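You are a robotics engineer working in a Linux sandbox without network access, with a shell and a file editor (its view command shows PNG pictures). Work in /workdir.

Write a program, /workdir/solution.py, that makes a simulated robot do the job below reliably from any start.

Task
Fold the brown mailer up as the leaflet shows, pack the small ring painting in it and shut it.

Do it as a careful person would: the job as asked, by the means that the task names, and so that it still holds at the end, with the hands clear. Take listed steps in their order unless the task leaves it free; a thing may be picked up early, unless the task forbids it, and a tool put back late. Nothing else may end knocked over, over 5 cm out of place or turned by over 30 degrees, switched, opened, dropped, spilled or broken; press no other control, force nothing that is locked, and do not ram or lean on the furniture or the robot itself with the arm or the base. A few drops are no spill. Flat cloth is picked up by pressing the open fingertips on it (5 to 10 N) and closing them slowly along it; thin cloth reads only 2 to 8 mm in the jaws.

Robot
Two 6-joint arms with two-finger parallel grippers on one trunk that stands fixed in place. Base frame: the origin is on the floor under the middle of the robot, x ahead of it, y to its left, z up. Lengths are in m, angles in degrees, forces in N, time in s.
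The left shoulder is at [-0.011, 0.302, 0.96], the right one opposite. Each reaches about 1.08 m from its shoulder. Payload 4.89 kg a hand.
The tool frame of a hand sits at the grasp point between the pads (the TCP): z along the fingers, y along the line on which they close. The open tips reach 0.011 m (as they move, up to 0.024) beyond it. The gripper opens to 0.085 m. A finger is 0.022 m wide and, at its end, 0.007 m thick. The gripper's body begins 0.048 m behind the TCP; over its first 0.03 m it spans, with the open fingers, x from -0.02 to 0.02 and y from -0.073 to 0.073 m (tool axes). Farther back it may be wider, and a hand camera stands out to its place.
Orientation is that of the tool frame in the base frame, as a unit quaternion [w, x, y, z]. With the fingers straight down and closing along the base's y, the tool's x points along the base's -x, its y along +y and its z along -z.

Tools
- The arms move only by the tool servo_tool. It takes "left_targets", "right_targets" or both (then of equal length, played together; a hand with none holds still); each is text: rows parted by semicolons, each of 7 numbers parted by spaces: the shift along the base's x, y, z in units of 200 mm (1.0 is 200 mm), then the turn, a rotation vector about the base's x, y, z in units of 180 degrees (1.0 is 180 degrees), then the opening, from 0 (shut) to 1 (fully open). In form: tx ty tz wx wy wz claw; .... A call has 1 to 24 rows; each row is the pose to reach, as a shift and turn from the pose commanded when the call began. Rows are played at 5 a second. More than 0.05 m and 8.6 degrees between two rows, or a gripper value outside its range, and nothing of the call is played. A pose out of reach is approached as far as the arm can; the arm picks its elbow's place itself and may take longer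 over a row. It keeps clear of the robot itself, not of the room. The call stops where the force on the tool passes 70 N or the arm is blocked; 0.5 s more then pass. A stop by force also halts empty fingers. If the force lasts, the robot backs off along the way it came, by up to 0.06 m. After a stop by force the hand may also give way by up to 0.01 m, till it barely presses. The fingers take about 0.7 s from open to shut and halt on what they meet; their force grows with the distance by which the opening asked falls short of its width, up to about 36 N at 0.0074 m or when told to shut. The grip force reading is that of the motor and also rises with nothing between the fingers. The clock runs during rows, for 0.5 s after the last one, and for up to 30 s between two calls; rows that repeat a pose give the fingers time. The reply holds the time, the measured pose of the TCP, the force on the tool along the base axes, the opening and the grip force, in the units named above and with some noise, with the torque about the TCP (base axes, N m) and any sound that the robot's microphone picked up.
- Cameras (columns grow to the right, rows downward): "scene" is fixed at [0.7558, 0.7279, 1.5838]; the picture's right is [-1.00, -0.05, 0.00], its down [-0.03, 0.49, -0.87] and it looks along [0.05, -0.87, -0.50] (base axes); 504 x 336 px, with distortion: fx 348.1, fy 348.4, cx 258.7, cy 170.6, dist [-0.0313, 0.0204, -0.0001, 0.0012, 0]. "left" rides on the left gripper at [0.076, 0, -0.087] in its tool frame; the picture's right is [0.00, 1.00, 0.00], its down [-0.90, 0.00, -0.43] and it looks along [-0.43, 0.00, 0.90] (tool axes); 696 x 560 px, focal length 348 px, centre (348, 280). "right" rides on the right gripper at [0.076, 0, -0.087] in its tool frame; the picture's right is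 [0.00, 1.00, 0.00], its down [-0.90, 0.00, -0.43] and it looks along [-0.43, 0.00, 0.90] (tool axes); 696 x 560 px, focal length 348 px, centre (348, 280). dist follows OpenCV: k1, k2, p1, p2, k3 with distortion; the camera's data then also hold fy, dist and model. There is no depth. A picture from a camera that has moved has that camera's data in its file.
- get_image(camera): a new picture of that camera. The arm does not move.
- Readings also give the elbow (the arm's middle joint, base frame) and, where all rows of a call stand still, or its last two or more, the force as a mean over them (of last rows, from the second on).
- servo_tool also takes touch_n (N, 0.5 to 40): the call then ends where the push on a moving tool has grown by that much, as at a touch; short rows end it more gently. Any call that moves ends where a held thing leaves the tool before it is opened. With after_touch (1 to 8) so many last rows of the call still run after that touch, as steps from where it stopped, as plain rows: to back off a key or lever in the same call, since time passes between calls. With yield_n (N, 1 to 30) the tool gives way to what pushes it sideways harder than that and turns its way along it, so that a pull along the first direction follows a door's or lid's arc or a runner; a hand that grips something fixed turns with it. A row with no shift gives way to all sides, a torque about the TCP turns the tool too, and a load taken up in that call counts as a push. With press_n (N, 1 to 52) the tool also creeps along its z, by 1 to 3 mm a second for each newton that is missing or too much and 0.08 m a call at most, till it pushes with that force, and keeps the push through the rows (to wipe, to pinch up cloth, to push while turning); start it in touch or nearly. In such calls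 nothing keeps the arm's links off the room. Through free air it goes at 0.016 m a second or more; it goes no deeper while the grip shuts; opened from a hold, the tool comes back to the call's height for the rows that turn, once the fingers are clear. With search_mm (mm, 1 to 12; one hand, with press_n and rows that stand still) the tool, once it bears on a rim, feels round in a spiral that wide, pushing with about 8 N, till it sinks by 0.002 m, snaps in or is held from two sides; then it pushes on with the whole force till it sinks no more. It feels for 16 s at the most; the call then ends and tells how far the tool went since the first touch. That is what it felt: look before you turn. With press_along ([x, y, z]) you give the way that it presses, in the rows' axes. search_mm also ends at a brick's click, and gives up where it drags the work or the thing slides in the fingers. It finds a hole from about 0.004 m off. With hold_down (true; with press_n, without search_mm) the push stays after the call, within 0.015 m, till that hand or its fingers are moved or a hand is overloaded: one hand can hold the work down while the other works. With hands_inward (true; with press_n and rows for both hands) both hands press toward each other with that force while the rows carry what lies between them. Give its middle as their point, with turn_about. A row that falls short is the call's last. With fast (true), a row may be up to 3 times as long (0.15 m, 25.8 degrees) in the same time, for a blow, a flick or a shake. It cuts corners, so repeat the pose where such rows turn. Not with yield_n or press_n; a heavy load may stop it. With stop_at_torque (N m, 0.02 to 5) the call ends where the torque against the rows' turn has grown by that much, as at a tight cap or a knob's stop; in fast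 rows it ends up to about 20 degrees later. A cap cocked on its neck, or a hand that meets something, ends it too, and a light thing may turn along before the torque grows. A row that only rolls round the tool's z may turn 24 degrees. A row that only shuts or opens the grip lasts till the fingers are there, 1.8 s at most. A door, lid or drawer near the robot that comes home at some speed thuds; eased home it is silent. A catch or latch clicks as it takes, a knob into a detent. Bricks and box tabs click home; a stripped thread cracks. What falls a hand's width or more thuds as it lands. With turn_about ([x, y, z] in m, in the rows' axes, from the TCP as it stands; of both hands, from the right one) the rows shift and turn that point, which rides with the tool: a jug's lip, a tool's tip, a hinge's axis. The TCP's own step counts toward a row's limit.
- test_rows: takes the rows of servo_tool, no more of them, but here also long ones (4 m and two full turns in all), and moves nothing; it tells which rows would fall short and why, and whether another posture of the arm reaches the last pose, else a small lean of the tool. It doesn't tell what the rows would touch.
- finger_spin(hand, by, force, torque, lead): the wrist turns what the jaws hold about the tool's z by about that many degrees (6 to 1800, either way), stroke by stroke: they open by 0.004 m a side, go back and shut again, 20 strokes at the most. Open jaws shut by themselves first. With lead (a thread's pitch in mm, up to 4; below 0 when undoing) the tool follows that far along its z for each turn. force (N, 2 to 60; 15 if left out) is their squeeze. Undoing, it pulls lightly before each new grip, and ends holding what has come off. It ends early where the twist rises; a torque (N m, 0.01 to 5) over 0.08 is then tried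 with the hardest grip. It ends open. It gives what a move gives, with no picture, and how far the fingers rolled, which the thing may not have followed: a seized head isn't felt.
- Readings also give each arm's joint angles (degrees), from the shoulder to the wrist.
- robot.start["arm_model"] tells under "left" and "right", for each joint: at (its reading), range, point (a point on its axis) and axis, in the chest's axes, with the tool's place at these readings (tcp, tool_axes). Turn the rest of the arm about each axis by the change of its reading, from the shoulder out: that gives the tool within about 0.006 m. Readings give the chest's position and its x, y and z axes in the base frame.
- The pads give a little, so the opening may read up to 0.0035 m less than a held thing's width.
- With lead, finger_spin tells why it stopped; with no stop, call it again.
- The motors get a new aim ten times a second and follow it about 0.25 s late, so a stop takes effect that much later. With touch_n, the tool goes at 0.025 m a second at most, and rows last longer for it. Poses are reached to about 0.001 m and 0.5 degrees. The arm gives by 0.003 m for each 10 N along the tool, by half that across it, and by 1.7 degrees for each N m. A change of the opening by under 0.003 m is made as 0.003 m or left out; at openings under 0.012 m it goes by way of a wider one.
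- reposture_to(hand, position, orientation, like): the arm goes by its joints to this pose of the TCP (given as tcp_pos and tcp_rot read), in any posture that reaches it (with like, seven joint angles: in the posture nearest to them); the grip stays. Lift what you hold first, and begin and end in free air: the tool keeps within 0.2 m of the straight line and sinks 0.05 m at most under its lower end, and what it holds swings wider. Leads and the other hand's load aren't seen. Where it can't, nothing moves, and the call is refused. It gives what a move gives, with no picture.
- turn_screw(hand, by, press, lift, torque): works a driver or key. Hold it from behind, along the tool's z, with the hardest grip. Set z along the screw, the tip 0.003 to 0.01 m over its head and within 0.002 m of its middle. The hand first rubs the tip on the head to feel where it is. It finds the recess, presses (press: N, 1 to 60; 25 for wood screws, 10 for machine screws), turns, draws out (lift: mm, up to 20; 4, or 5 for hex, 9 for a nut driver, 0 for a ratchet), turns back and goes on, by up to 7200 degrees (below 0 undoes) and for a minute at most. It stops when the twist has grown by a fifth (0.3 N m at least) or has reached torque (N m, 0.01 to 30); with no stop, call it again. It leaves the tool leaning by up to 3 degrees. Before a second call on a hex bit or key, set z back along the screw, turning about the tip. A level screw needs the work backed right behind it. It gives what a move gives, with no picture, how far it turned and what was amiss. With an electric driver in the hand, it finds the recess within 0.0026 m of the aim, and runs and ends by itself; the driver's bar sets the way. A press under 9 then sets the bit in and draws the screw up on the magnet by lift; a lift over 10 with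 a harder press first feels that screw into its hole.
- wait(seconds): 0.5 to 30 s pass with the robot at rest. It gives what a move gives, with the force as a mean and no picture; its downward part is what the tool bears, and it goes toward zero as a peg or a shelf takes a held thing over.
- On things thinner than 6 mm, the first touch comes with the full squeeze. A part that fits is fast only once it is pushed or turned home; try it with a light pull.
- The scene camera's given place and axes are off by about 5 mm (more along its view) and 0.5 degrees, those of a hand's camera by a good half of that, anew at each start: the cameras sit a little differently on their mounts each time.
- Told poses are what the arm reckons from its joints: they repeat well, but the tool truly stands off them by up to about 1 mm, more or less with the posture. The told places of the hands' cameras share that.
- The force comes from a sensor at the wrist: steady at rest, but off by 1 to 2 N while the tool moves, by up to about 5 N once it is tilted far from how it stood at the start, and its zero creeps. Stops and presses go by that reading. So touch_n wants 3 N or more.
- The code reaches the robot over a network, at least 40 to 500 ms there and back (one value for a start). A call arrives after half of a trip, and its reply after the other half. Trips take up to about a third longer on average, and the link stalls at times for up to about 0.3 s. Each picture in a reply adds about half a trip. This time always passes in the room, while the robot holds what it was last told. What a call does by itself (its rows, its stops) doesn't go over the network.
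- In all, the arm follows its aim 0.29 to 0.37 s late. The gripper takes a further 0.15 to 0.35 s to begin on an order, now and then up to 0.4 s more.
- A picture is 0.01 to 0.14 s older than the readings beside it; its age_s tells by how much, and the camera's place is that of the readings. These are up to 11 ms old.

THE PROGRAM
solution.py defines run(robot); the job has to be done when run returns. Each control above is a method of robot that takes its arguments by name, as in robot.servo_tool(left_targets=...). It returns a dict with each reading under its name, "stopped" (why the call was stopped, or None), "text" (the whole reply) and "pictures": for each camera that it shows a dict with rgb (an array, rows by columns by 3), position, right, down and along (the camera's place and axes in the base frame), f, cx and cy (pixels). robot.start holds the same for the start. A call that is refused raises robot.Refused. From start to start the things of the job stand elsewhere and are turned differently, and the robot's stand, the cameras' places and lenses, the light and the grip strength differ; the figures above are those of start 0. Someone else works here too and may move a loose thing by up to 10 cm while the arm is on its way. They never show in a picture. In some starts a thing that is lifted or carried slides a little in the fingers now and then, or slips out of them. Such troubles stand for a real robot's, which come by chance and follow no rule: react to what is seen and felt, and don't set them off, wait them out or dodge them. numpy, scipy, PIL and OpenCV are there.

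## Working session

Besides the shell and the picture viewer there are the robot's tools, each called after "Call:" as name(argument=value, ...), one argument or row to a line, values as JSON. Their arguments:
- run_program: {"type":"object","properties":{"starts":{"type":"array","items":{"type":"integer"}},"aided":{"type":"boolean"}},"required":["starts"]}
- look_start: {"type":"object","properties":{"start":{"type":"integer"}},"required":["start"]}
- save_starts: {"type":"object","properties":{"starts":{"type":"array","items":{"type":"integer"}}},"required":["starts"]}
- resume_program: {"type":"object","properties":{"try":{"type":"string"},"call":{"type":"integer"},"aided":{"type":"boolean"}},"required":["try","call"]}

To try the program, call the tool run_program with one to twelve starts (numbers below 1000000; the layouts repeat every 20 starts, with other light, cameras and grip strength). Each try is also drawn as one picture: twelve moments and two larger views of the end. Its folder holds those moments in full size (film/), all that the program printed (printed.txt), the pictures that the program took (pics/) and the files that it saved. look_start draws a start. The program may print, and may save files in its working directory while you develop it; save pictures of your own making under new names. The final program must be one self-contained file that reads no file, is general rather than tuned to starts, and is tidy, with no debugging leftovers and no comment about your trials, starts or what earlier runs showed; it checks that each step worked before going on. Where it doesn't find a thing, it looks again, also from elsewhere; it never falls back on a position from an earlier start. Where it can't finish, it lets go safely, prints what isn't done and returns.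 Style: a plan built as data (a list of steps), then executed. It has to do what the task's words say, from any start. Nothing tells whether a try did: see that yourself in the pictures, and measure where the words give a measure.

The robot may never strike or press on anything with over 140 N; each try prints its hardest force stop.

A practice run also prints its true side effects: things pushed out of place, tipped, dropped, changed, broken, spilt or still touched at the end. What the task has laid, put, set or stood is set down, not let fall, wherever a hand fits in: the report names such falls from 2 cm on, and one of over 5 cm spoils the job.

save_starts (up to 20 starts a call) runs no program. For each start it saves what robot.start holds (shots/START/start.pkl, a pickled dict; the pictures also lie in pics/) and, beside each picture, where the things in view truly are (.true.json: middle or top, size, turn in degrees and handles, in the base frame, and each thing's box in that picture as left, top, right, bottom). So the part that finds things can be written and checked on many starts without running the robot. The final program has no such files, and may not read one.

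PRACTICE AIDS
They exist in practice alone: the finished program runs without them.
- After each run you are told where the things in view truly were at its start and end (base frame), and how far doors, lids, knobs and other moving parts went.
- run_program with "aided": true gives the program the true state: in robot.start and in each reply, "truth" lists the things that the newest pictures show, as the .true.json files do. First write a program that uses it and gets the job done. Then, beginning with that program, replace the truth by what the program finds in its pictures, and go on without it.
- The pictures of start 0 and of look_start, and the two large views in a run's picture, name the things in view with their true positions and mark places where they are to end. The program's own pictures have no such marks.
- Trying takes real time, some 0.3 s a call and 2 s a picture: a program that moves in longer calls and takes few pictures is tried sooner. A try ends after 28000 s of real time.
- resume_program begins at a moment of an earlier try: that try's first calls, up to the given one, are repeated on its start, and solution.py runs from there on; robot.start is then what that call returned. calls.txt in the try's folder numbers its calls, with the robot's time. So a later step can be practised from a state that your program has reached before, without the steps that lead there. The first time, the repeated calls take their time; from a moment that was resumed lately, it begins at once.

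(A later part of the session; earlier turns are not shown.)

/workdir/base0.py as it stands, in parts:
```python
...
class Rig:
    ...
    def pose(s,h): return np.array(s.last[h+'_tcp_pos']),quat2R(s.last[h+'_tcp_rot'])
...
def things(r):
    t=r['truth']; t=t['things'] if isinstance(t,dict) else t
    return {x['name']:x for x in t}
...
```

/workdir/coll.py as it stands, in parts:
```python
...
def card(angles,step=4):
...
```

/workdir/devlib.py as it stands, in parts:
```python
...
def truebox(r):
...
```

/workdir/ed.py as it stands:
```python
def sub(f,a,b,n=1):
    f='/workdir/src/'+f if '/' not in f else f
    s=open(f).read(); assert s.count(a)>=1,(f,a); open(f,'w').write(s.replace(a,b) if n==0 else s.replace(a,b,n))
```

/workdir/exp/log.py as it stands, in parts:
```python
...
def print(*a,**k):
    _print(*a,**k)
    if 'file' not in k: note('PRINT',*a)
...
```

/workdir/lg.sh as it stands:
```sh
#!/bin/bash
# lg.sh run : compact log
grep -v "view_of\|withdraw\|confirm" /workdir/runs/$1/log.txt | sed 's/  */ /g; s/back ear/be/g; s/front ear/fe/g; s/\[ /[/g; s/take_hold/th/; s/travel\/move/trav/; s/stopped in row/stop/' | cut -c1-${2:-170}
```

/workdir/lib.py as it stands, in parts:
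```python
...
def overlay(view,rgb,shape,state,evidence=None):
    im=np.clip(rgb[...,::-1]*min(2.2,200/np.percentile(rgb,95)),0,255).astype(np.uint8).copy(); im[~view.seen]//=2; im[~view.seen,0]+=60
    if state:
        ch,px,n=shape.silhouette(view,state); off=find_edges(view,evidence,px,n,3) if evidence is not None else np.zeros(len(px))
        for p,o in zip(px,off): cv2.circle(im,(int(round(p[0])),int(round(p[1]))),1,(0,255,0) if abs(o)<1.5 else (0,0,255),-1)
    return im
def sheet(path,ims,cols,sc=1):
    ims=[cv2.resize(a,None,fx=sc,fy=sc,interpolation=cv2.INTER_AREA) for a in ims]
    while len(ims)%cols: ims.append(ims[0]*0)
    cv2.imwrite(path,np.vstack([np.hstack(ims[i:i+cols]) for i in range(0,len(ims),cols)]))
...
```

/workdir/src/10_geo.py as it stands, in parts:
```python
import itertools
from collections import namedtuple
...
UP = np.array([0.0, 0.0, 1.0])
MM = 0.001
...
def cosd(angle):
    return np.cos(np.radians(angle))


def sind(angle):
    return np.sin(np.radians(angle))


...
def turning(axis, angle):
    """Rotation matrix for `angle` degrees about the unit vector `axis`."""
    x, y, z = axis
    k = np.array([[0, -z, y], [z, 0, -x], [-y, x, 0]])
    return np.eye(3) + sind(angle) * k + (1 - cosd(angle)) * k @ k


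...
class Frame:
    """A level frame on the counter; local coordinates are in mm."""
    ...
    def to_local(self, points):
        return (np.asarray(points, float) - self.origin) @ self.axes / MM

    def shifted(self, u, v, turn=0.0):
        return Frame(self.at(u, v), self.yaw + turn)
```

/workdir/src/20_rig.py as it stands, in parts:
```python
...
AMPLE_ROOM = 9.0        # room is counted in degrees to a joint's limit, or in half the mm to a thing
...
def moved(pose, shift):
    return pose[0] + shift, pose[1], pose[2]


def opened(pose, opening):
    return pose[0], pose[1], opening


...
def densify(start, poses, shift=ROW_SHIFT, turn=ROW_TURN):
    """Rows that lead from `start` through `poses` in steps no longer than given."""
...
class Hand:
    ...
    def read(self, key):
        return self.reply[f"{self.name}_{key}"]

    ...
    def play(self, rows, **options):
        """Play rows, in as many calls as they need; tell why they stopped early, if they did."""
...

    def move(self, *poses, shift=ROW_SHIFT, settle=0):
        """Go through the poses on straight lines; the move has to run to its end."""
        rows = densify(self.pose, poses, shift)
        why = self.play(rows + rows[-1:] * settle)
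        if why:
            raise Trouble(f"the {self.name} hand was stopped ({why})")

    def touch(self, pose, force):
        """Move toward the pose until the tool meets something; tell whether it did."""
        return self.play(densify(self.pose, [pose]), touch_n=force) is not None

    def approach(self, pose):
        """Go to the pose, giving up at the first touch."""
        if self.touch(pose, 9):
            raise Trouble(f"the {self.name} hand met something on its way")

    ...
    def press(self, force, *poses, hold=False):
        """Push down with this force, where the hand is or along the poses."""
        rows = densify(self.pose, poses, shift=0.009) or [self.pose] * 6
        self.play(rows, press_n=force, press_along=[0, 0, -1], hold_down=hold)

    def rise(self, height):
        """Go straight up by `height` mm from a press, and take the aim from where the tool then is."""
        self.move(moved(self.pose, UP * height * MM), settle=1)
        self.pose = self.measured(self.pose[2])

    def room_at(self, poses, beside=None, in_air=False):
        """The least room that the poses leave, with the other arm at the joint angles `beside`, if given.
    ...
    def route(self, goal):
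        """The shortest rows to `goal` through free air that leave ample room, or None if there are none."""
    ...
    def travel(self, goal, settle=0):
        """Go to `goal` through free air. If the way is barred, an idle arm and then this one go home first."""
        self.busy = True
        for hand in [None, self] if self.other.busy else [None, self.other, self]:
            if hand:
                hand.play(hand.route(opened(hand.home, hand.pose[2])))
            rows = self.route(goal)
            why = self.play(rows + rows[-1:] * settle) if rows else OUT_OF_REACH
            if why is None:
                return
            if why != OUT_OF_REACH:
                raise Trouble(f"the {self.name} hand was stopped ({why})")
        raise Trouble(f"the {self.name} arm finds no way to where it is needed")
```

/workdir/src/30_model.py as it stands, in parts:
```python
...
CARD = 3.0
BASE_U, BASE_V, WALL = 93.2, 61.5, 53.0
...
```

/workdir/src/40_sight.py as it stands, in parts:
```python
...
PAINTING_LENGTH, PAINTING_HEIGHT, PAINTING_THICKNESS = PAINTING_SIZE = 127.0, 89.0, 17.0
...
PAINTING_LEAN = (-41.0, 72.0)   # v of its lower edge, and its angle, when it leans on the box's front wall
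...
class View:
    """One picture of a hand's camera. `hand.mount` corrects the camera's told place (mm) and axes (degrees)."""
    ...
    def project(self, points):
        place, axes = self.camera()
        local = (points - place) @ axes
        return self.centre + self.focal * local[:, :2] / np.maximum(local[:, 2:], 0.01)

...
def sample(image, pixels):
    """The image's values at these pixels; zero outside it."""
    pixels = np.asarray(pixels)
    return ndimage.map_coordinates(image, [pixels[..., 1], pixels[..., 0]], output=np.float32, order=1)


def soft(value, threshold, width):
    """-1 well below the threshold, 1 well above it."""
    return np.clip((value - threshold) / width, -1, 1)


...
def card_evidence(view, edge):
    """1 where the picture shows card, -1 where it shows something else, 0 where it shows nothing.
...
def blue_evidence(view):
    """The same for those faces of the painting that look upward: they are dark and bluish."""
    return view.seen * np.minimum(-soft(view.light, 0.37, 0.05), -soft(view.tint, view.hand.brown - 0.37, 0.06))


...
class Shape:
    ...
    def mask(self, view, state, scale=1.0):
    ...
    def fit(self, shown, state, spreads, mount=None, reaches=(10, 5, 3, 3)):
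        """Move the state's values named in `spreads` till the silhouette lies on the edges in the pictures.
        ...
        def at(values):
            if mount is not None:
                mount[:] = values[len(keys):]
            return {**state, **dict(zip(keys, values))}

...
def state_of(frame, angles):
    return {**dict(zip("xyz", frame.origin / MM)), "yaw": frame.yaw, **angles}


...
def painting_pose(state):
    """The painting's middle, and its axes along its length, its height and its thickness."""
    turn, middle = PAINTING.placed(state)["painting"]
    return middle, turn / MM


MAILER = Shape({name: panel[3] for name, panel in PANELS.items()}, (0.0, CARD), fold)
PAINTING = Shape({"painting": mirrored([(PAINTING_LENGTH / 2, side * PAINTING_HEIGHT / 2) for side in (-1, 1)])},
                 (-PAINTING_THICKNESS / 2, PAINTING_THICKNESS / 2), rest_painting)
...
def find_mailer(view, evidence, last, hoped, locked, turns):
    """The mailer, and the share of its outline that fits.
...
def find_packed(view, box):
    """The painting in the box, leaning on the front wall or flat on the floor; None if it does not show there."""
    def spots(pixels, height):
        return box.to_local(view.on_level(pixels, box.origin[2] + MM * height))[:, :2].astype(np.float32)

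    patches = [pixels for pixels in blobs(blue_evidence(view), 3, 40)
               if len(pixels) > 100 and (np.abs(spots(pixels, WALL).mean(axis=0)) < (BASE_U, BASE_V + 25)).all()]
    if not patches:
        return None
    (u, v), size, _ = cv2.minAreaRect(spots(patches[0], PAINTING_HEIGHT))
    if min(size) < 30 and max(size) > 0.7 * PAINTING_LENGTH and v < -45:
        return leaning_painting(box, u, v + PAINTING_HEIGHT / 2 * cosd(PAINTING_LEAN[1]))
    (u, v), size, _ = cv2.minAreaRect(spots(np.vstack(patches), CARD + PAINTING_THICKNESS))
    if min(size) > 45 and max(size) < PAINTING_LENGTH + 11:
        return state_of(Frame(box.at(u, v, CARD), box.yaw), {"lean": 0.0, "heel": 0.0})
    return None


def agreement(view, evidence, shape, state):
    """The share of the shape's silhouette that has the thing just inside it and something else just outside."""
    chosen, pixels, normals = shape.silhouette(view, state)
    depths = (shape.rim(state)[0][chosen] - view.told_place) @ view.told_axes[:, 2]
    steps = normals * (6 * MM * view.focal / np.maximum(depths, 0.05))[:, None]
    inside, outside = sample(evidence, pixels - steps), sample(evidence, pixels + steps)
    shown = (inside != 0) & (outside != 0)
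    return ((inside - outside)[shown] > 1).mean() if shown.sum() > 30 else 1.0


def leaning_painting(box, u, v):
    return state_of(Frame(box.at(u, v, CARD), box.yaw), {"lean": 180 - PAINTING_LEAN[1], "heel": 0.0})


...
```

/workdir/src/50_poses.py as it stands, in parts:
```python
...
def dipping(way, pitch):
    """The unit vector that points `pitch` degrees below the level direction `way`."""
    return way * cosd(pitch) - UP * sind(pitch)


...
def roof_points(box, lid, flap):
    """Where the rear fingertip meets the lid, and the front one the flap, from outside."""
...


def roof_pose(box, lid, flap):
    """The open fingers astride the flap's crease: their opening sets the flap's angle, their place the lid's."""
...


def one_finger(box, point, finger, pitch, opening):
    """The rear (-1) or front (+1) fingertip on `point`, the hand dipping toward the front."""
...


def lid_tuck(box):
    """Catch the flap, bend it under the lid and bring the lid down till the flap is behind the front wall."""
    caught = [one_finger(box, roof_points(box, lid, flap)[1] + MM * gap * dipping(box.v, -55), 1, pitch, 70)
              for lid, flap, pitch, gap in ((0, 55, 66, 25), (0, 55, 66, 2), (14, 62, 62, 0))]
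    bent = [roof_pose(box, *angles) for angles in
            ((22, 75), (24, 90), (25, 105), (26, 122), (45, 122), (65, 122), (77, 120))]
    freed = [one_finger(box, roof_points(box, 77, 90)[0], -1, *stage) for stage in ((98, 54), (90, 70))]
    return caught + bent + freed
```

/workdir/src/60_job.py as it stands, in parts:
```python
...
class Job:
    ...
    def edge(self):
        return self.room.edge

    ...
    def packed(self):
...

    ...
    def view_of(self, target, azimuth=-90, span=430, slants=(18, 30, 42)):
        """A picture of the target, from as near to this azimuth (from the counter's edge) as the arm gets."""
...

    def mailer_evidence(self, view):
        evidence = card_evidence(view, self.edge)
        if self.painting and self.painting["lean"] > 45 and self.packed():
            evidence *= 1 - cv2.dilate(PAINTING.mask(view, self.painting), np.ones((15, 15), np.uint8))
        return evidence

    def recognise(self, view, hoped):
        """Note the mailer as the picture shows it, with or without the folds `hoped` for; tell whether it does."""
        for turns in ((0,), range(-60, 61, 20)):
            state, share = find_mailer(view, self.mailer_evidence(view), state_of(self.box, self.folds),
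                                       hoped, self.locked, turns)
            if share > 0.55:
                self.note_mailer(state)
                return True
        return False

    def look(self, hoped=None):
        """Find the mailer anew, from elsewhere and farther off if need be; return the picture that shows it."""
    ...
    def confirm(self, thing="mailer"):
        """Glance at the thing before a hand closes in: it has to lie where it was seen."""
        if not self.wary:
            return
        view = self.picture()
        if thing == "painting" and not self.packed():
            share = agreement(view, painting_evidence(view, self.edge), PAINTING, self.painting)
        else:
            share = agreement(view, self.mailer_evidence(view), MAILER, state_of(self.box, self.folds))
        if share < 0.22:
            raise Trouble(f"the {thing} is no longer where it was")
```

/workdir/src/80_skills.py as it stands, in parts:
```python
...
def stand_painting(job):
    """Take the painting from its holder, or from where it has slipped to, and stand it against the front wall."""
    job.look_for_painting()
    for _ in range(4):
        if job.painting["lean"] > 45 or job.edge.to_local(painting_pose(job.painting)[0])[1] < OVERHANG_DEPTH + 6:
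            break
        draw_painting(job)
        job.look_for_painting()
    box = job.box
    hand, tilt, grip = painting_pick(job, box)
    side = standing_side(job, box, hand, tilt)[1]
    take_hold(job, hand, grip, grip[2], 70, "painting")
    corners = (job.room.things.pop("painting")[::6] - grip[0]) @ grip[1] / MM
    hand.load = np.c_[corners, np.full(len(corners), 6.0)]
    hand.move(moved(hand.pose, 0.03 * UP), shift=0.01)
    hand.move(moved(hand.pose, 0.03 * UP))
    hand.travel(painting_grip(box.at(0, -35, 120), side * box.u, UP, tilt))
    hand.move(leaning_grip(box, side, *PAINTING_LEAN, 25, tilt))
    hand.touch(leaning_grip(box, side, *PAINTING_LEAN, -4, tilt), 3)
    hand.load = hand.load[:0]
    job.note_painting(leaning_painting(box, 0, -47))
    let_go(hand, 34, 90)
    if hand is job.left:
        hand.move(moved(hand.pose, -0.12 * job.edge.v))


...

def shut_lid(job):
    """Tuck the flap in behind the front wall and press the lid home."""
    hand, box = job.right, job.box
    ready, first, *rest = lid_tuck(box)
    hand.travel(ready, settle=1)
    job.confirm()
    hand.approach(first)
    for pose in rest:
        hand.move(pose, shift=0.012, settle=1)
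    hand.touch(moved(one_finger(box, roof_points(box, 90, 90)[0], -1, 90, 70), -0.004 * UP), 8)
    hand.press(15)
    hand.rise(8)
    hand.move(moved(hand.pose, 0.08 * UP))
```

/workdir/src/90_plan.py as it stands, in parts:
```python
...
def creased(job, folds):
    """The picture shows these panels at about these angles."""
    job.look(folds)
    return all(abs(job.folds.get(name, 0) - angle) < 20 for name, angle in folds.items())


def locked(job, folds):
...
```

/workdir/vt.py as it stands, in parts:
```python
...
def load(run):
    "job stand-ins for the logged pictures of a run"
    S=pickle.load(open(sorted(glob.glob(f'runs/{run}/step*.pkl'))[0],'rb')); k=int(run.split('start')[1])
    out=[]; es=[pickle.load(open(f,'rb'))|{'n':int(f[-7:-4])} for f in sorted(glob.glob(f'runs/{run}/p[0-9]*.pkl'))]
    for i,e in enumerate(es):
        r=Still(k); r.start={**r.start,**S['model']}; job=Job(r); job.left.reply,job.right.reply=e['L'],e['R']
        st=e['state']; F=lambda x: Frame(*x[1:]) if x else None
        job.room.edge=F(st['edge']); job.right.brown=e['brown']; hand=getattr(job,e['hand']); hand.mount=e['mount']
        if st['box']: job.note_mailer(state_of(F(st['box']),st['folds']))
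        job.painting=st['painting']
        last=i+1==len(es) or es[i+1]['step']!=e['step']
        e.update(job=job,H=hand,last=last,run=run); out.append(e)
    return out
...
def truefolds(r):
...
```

View /workdir/v/p.png

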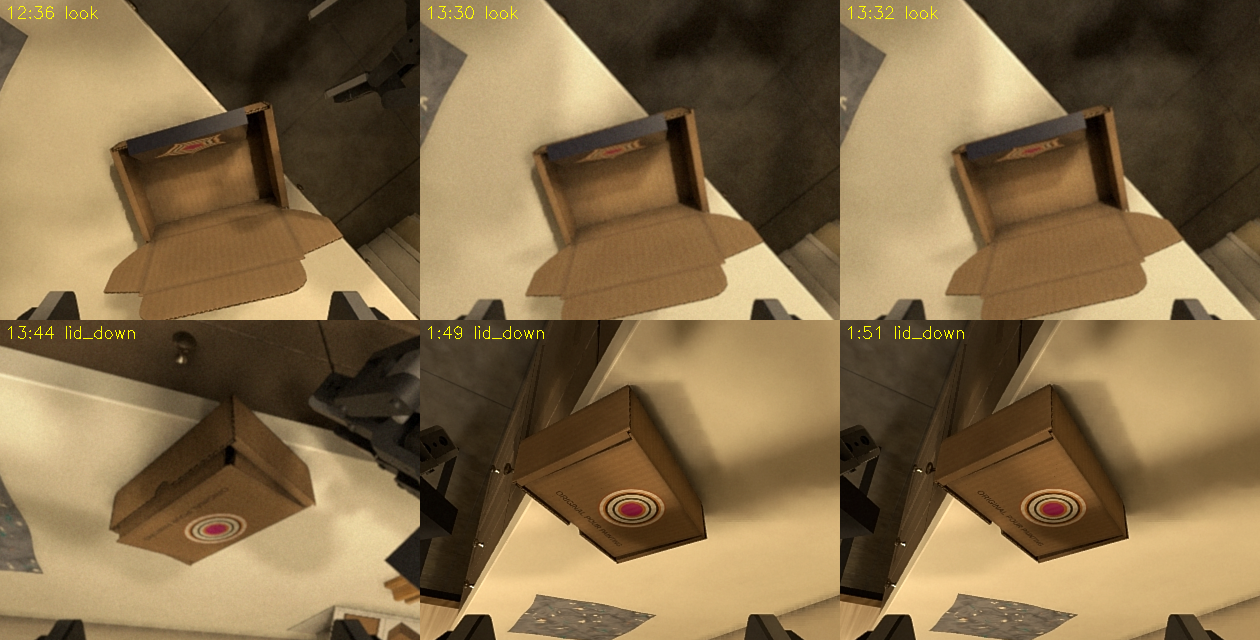

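```bash
cd /workdir && cat > t.py <<'E'
from vt import *
for run,n in (('089_start12',36),('089_start13',30)):
    e=load(run)[n]; v=View(e['pic'],e['H']); job=e['job']; p=things(e)['small ring painting']
    A=turning(UP,p['yaw'])@turning([1,0,0],p['tilt']); c=np.array(p['centre']); up=A[:,1]*np.sign(A[2,1])
    px=v.project(np.array([c+MM*(44.5*up+a*A[:,0]) for a in range(-60,61,15)]))
    print((sample(v.tint,px)-job.right.brown).round(2),sample(v.light,px).round(2))
    px=v.project(np.array([job.edge.at(u,w) for u in (-50,100,250) for w in (150,250)])); print('counter',(sample(v.tint,px)-job.right.brown).round(2),sample(v.light,px).round(2))
ims=[]
for run,steps in (('089_start1',(5,)),('089_start13',(11,12))):
    for e in load(run):
        if e['tag']=='confirm' and e['step'][0] in steps and len(ims)<3:
            job=e['job']; v=View(e['pic'],e['H']); ev=card_evidence(v,job.edge); im=overlay(v,e['pic']['rgb'],MAILER,state_of(job.box,job.folds),ev); im[(ev<0)&v.seen]//=2; ims.append(im)
sheet('v/p.png',ims,3,0.7)
E
./py t.py
```

```text
[-0.65 -0.64 -0.61 -0.61 -0.59 -0.59 -0.56 -0.55 -0.53] [0.21 0.22 0.23 0.25 0.28 0.33 0.38 0.44 0.49]
counter [-0.02 -0.34  0.05  0.03  0.02 -0.33] [0.64 0.93 0.54 0.57 0.46 0.9 ]
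[-0.66 -0.66 -0.65 -0.61 -0.61 -0.61 -0.56 -0.55 -0.52] [0.25 0.26 0.28 0.29 0.32 0.35 0.38 0.44 0.51]
counter [ 0.02  0.03  0.04 -0.36 -0.34 -0.32] [0.57 0.56 0.47 1.   0.93 0.9 ]
```

View /workdir/v/p.png

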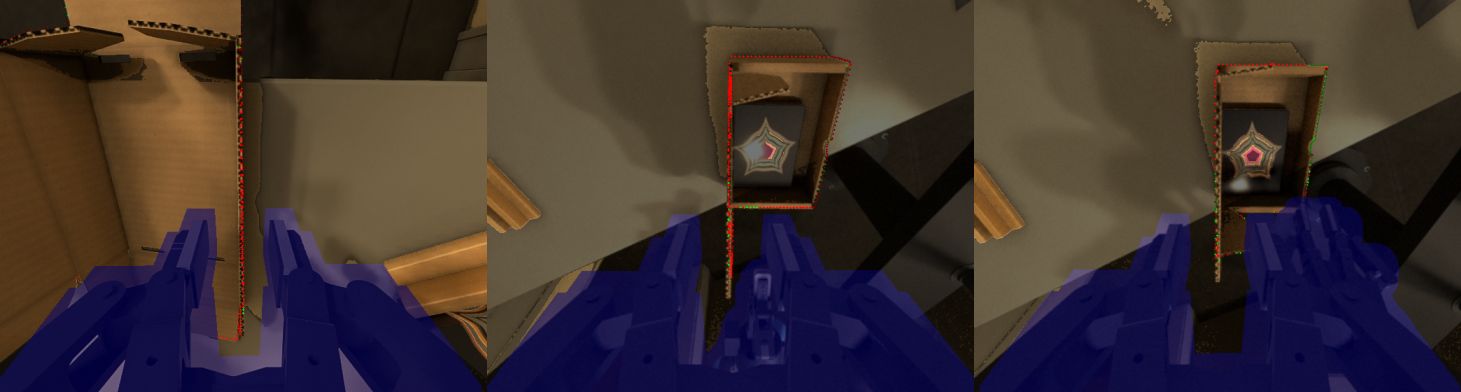

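```bash
cd /workdir && cat > e_.py <<'E'
from ed import *
sub('40_sight.py','''    """The same for those faces of the painting that look upward: they are dark and bluish."""
    return view.seen * np.minimum(-soft(view.light, 0.37, 0.05), -soft(view.tint, view.hand.brown - 0.37, 0.06))''',
'''    """The same for those faces of the painting that look upward: they are bluish, even where they gleam."""
    return view.seen * np.minimum(-soft(view.light, 0.7, 0.05), -soft(view.tint, view.hand.brown - 0.43, 0.05))''')
sub('40_sight.py','''        return leaning_painting(box, u, v + PAINTING_HEIGHT / 2 * cosd(PAINTING_LEAN[1]))''',
'''        hidden = max(0, PAINTING_LENGTH - max(size)) / 2
        return leaning_painting(box, np.clip(0, u - hidden, u + hidden), v)''')
sub('40_sight.py','''def leaning_painting(box, u, v):
    return state_of(Frame(box.at(u, v, CARD), box.yaw), {"lean": 180 - PAINTING_LEAN[1], "heel": 0.0})''',
'''def leaning_painting(box, u=0.0, v=-BASE_V):
    """The state of the painting when it leans on the front wall, with the middle of its upper edge at u, v."""
    lean = 180 - PAINTING_LEAN[1]
    return state_of(Frame(box.at(u, v - PAINTING_HEIGHT / 2 * cosd(lean), CARD), box.yaw), {"lean": lean, "heel": 0.0})''')
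sub('80_skills.py','leaning_painting(box, 0, -47)','leaning_painting(box)')
sub('40_sight.py','''    inside, outside = sample(evidence, pixels - steps), sample(evidence, pixels + steps)
    shown = (inside != 0) & (outside != 0)
    return ((inside - outside)[shown] > 1).mean() if shown.sum() > 30 else 1.0
''','''    inside, outside = sample(evidence, pixels - steps), sample(evidence, pixels + steps)
    browner = sample(view.tint, pixels - steps) - sample(view.tint, pixels + steps)
    agrees = (inside - outside > 1) | ((inside > 0) & (browner > 0.12) & (shape is MAILER))
    shown = (inside != 0) & (outside != 0)
    return agrees[shown].mean() if shown.sum() > 30 else 1.0
''')
sub('60_job.py','''    def mailer_evidence(self, view):
        evidence = card_evidence(view, self.edge)
        if self.painting and self.painting["lean"] > 45 and self.packed():
            evidence *= 1 - cv2.dilate(PAINTING.mask(view, self.painting), np.ones((15, 15), np.uint8))
        return evidence
''','''    def beside_painting(self, view):
        """The view without the part in which a painting that stands in the box hides the card."""
        if self.painting and self.painting["lean"] > 45 and self.packed():
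            view = copy.copy(view)
            view.seen = view.seen & (cv2.dilate(PAINTING.mask(view, self.painting), np.ones((15, 15), np.uint8)) == 0)
        return view, card_evidence(view, self.edge)
''')
sub('60_job.py','''find_mailer(view, self.mailer_evidence(view), state_of(self.box, self.folds),
                                       hoped, self.locked, turns)''','''find_mailer(*self.beside_painting(view), state_of(self.box, self.folds),
                                       hoped, self.locked, turns)''')
sub('60_job.py','agreement(view, self.mailer_evidence(view), MAILER','agreement(*self.beside_painting(view), MAILER')
sub('10_geo.py','import itertools','import copy\nimport itertools')
sub('20_rig.py','''        rows = densify(self.pose, poses, shift)
        why = self.play(rows + rows[-1:] * settle)
''','''        rows = densify(self.pose, poses, shift)
        self.clear_way(rows)
        why = self.play(rows + rows[-1:] * settle)
''')
sub('20_rig.py','''        return self.play(densify(self.pose, [pose]), touch_n=force) is not None
''','''        rows = densify(self.pose, [pose])
        self.clear_way(rows)
        return self.play(rows, touch_n=force) is not None
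''')
sub('20_rig.py','''    def move(self, *poses''','''    def go_home(self):
        if np.linalg.norm(self.pose[0] - self.home[0]) > 0.01:
            self.play(self.route(opened(self.home, self.pose[2])))

    def clear_way(self, rows):
        """The other arm goes home if it is idle and these rows would come near it."""
        if not self.other.busy and self.room_at(rows, self.other.joints) < min(AMPLE_ROOM, self.room_at(rows)):
            self.other.go_home()

    def move(self, *poses''')
sub('20_rig.py','''                hand.play(hand.route(opened(hand.home, hand.pose[2])))''','''                hand.go_home()''')
sub('/workdir/vt.py',"job.painting=st['painting']","job.painting=st['painting'] and {'heel':0.0,**st['painting']}; job.locked=st.get('locked',{})")
E
./py e_.py; cat > vc.py <<'E'
from vt import *
for run in sys.argv[1:]:
    row=[]
    for e in load(run):
        job=e['job']
        if e['tag']=='confirm' and e['hand']=='right' and not (e['step'][0]==8 and 'brown mailer' not in things(e)):
            v,ev=job.beside_painting(View(e['pic'],e['H'])); st=state_of(job.box,job.folds)
            ms=[agreement(v,ev,MAILER,state_of(job.box.shifted(d*cosd(a),d*sind(a)),job.folds)) for a in range(10,360,45) for d in (25,60)]
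            row.append('%d: %.0f (%.0f %.0f)'%(e['step'][0],100*agreement(v,ev,MAILER,st),100*np.median(ms),100*np.sort(ms)[-4]))
        if e['tag']=='look' and e['step'][0] in (8,9) and job.painting and job.packed():
            st=find_packed(View(e['pic'],e['H']),truebox(e)); p=things(e)['small ring painting']
            row.append('P%s'%(st and Frame(p['centre'],p['yaw']).to_local(painting_pose(st)[0]).round(0)))
        if e['tag']=='lid_down':
            v=View(e['pic'],e['H']); ev=card_evidence(v,job.edge); st=state_of(job.box,job.folds); o=[]
            for lid in (90,82,74):
                s,sh=MAILER.fit([(v,ev)],{**st,'lid':lid,'flap':90},dict(x=.3,y=.3,lid=3),reaches=(4,3,3)); o.append('%.0f:%.0f'%(s['lid'],100*sh))
            row.append('L%.0f '%truefolds(e)['lid']+' '.join(o))
    print(run,' | '.join(row),flush=True)
E
./py vc.py 089_start12 089_start13 089_start1 089_start18
```

```text
089_start12 1: 99 (6 14) | 2: 99 (7 16) | 2: 97 (7 17) | 2: 99 (6 13) | 2: 97 (6 16) | 3: 99 (6 19) | 4: 97 (6 15) | 5: 65 (6 15) | 5: 91 (10 17) | 6: 95 (12 28) | 7: 65 (5 13) | 7: 93 (9 24) | 8: 91 (11 46) | 8: 100 (100 100) | P[-0.  0. -0.] | P[-1.  1. -0.] | 9: 96 (7 12) | P[-3.  0.  0.] | 10: 67 (14 27) | 11: 55 (9 20) | 12: 79 (9 18) | 12: 75 (13 19) | 13: 99 (17 34) | L91 92:63 88:67 83:34
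089_start13 1: 98 (6 14) | 2: 97 (6 15) | 2: 98 (6 17) | 3: 99 (7 21) | 4: 98 (7 10) | 5: 81 (8 12) | 5: 93 (10 18) | 6: 95 (15 23) | 7: 71 (7 18) | 7: 90 (8 25) | 8: 94 (8 38) | 8: 100 (100 100) | P[-0. -1. -0.] | P[-1.  0. -0.] | P[-1.  0. -0.] | P[-1.  0. -0.] | 9: 98 (9 21) | P[-5. -0.  0.] | 10: 71 (12 29) | 11: 55 (10 22) | 12: 70 (11 29) | 12: 77 (14 24) | 13: 98 (15 35) | L79 91:83 81:92 81:91 | L79 91:86 81:95 81:95 | L79 91:87 81:96 81:96 | L79 91:82 81:93 81:94 | L79 91:85 81:93 81:93
089_start1 1: 100 (7 16) | 2: 99 (7 17) | 2: 98 (6 15) | 2: 98 (6 15) | 3: 97 (7 19) | 4: 95 (7 17) | 5: 43 (6 21) | 6: 95 (14 22) | 7: 79 (5 19) | 7: 92 (7 21) | 8: 84 (12 47) | 8: 100 (100 100) | P[ 0. -1. -0.] | 9: 99 (8 13) | P[-0.  1.  0.] | 10: 73 (14 27) | 11: 62 (14 17) | 12: 65 (9 30) | 12: 64 (14 33) | 13: 98 (14 24) | L91 91:67 88:68 82:36 | L91 91:67 88:69 82:38 | L91 91:68 88:70 82:40 | L91 91:71 88:71 83:40
089_start18 1: 100 (7 20) | 2: 98 (6 16) | 2: 99 (6 18) | 2: 98 (6 15) | 3: 98 (6 19) | 4: 96 (6 13) | 5: 63 (7 25) | 5: 73 (11 18) | 6: 98 (18 27) | 7: 72 (8 23) | 7: 94 (9 24) | 8: 91 (10 43) | 8: 100 (100 100) | P[ 2.  2. -0.] | 9: 96 (10 18) | P[1. 1. 0.] | P[0. 2. 0.] | 10: 66 (14 30) | 11: 69 (13 22) | 12: 67 (17 37) | 12: 68 (13 33) | 13: 97 (16 26) | L91 92:69 89:68 84:39
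```

```bash
cd /workdir && cat > e_.py <<'E'
from ed import *
sub('60_job.py','if share < 0.22:','if share < 0.25:')
sub('90_plan.py','''    job.look(folds)
    view = job.view_of(job.box.at(0, 0, WALL), job.box.yaw - job.edge.yaw - 180, 380, (54, 66))
    return job.recognise(view, folds) and job.folds.get("lid", 0) > 84
''','''    if not creased(job, folds):
        return False
    view = job.view_of(job.box.at(0, 0, WALL), job.box.yaw - job.edge.yaw - 180, 380, (54, 66))
    state, _ = MAILER.fit([(view, card_evidence(view, job.edge))], state_of(job.box, {**job.folds, "lid": 82.0}),
                          dict(x=0.3, y=0.3, lid=3), reaches=(4, 3, 3))
    return state["lid"] > 85
''')
sub('50_poses.py','''def lid_tuck(box):
    """Catch the flap, bend it under the lid and bring the lid down till the flap is behind the front wall."""
    caught = [one_finger(box, roof_points(box, lid, flap)[1] + MM * gap * dipping(box.v, -55), 1, pitch, 70)
              for lid, flap, pitch, gap in ((0, 55, 66, 25), (0, 55, 66, 2), (14, 62, 62, 0))]
    bent = [roof_pose(box, *angles) for angles in
            ((22, 75), (24, 90), (25, 105), (26, 122), (45, 122), (65, 122), (77, 120))]
    freed = [one_finger(box, roof_points(box, 77, 90)[0], -1, *stage) for stage in ((98, 54), (90, 70))]
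    return caught + bent + freed
''','''def lid_tuck(box, start=0.0):
    """Catch the flap, bend it under the lid and bring the lid down till the flap is behind the front wall."""
    def since(lid):
        return start + lid * (1 - start / 77)

    caught = [one_finger(box, roof_points(box, since(lid), flap)[1] + MM * gap * dipping(box.v, -55 - start),
                         1, pitch + 0.75 * start, 70)
              for lid, flap, pitch, gap in ((0, 55, 66, 25), (0, 55, 66, 2), (14, 62, 62, 0))]
    bent = [roof_pose(box, since(lid), flap) for lid, flap in
            ((22, 75), (24, 90), (25, 105), (26, 122), (45, 122), (65, 122), (77, 120))]
    return caught + bent + [lid_press(box, 77, 98, 54), lid_press(box, 77)]


def lid_press(box, lid, pitch=90, opening=70):
    return one_finger(box, roof_points(box, lid, 90)[0], -1, pitch, opening)
''')
s=open('src/80_skills.py').read()
a=s.index('def shut_lid')
s=s[:a]+'''def shut_lid(job):
    """Tuck the flap in behind the front wall and press the lid home."""
    hand, box, start = job.right, job.box, job.folds.get("lid", 0.0)
    ready, first, *rest = lid_tuck(box, start) if start < 60 else [lid_press(box, lid) for lid in (45, 62)]
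    hand.travel(ready, settle=1)
    job.confirm()
    hand.approach(first)
    for pose in rest:
        hand.move(pose, shift=0.012, settle=1)
    hand.touch(moved(lid_press(box, 90), -0.004 * UP), 8)
    hand.press(15)
    hand.rise(8)
    hand.move(moved(hand.pose, 0.08 * UP))
'''
open('src/80_skills.py','w').write(s)
E
./py e_.py; for r in 089_start12 089_start13 089_start1 089_start18; do ./lg.sh $r 200 | sed -n '/STEP 1 /,/STEP 2/p' | grep "press \|SEE"| head -3 | cut -c1-110; done
```

```text
 14 t33 r drag_blank/press_floor/press [-0.2 30. 4.7] w0.0 [2.1 -1.9 15. ] 
 15 t38 r drag_blank/press [63.9 -145.9 4.9] w0.0 [-2.2 6.3 15.5] 
 16 t40 r drag_blank/press [67.9 -157.2 5.1] w0.0 [-2.2 6.3 17.3] 
 14 t31 r drag_blank/press_floor/press [0. 30. 3.4] w0.0 [-0.5 2.8 14.7] 
 15 t35 r drag_blank/press [100.5 96.1 3.4] w0.0 [-8.1 -4.6 17.8] 
 SEE 80% err [-0.6 -0.3 0.1] y-0.1 moved [-21. -17.] y1 
 14 t34 r drag_blank/press_floor/press [-0.3 30.1 2.3] w0.0 [2.4 -0.2 14.4] 
 15 t39 r drag_blank/press [111.8 -122.8 2.7] w0.0 [-6.2 7.8 17. ] 
 SEE 95% err [-0.5 -0.3 -0.4] y0.1 moved [-28. 33.] y1 
 14 t29 r drag_blank/press_floor/press [-0.2 30. 1. ] w0.0 [3.1 -0.7 14.8] 
 15 t33 r drag_blank/press [75.5 -71.5 1.1] w0.0 [-5.5 5. 14.1] 
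 SEE 94% err [0. -0. 0.2] y-0.1 moved [-15. 15.] y-0 
```

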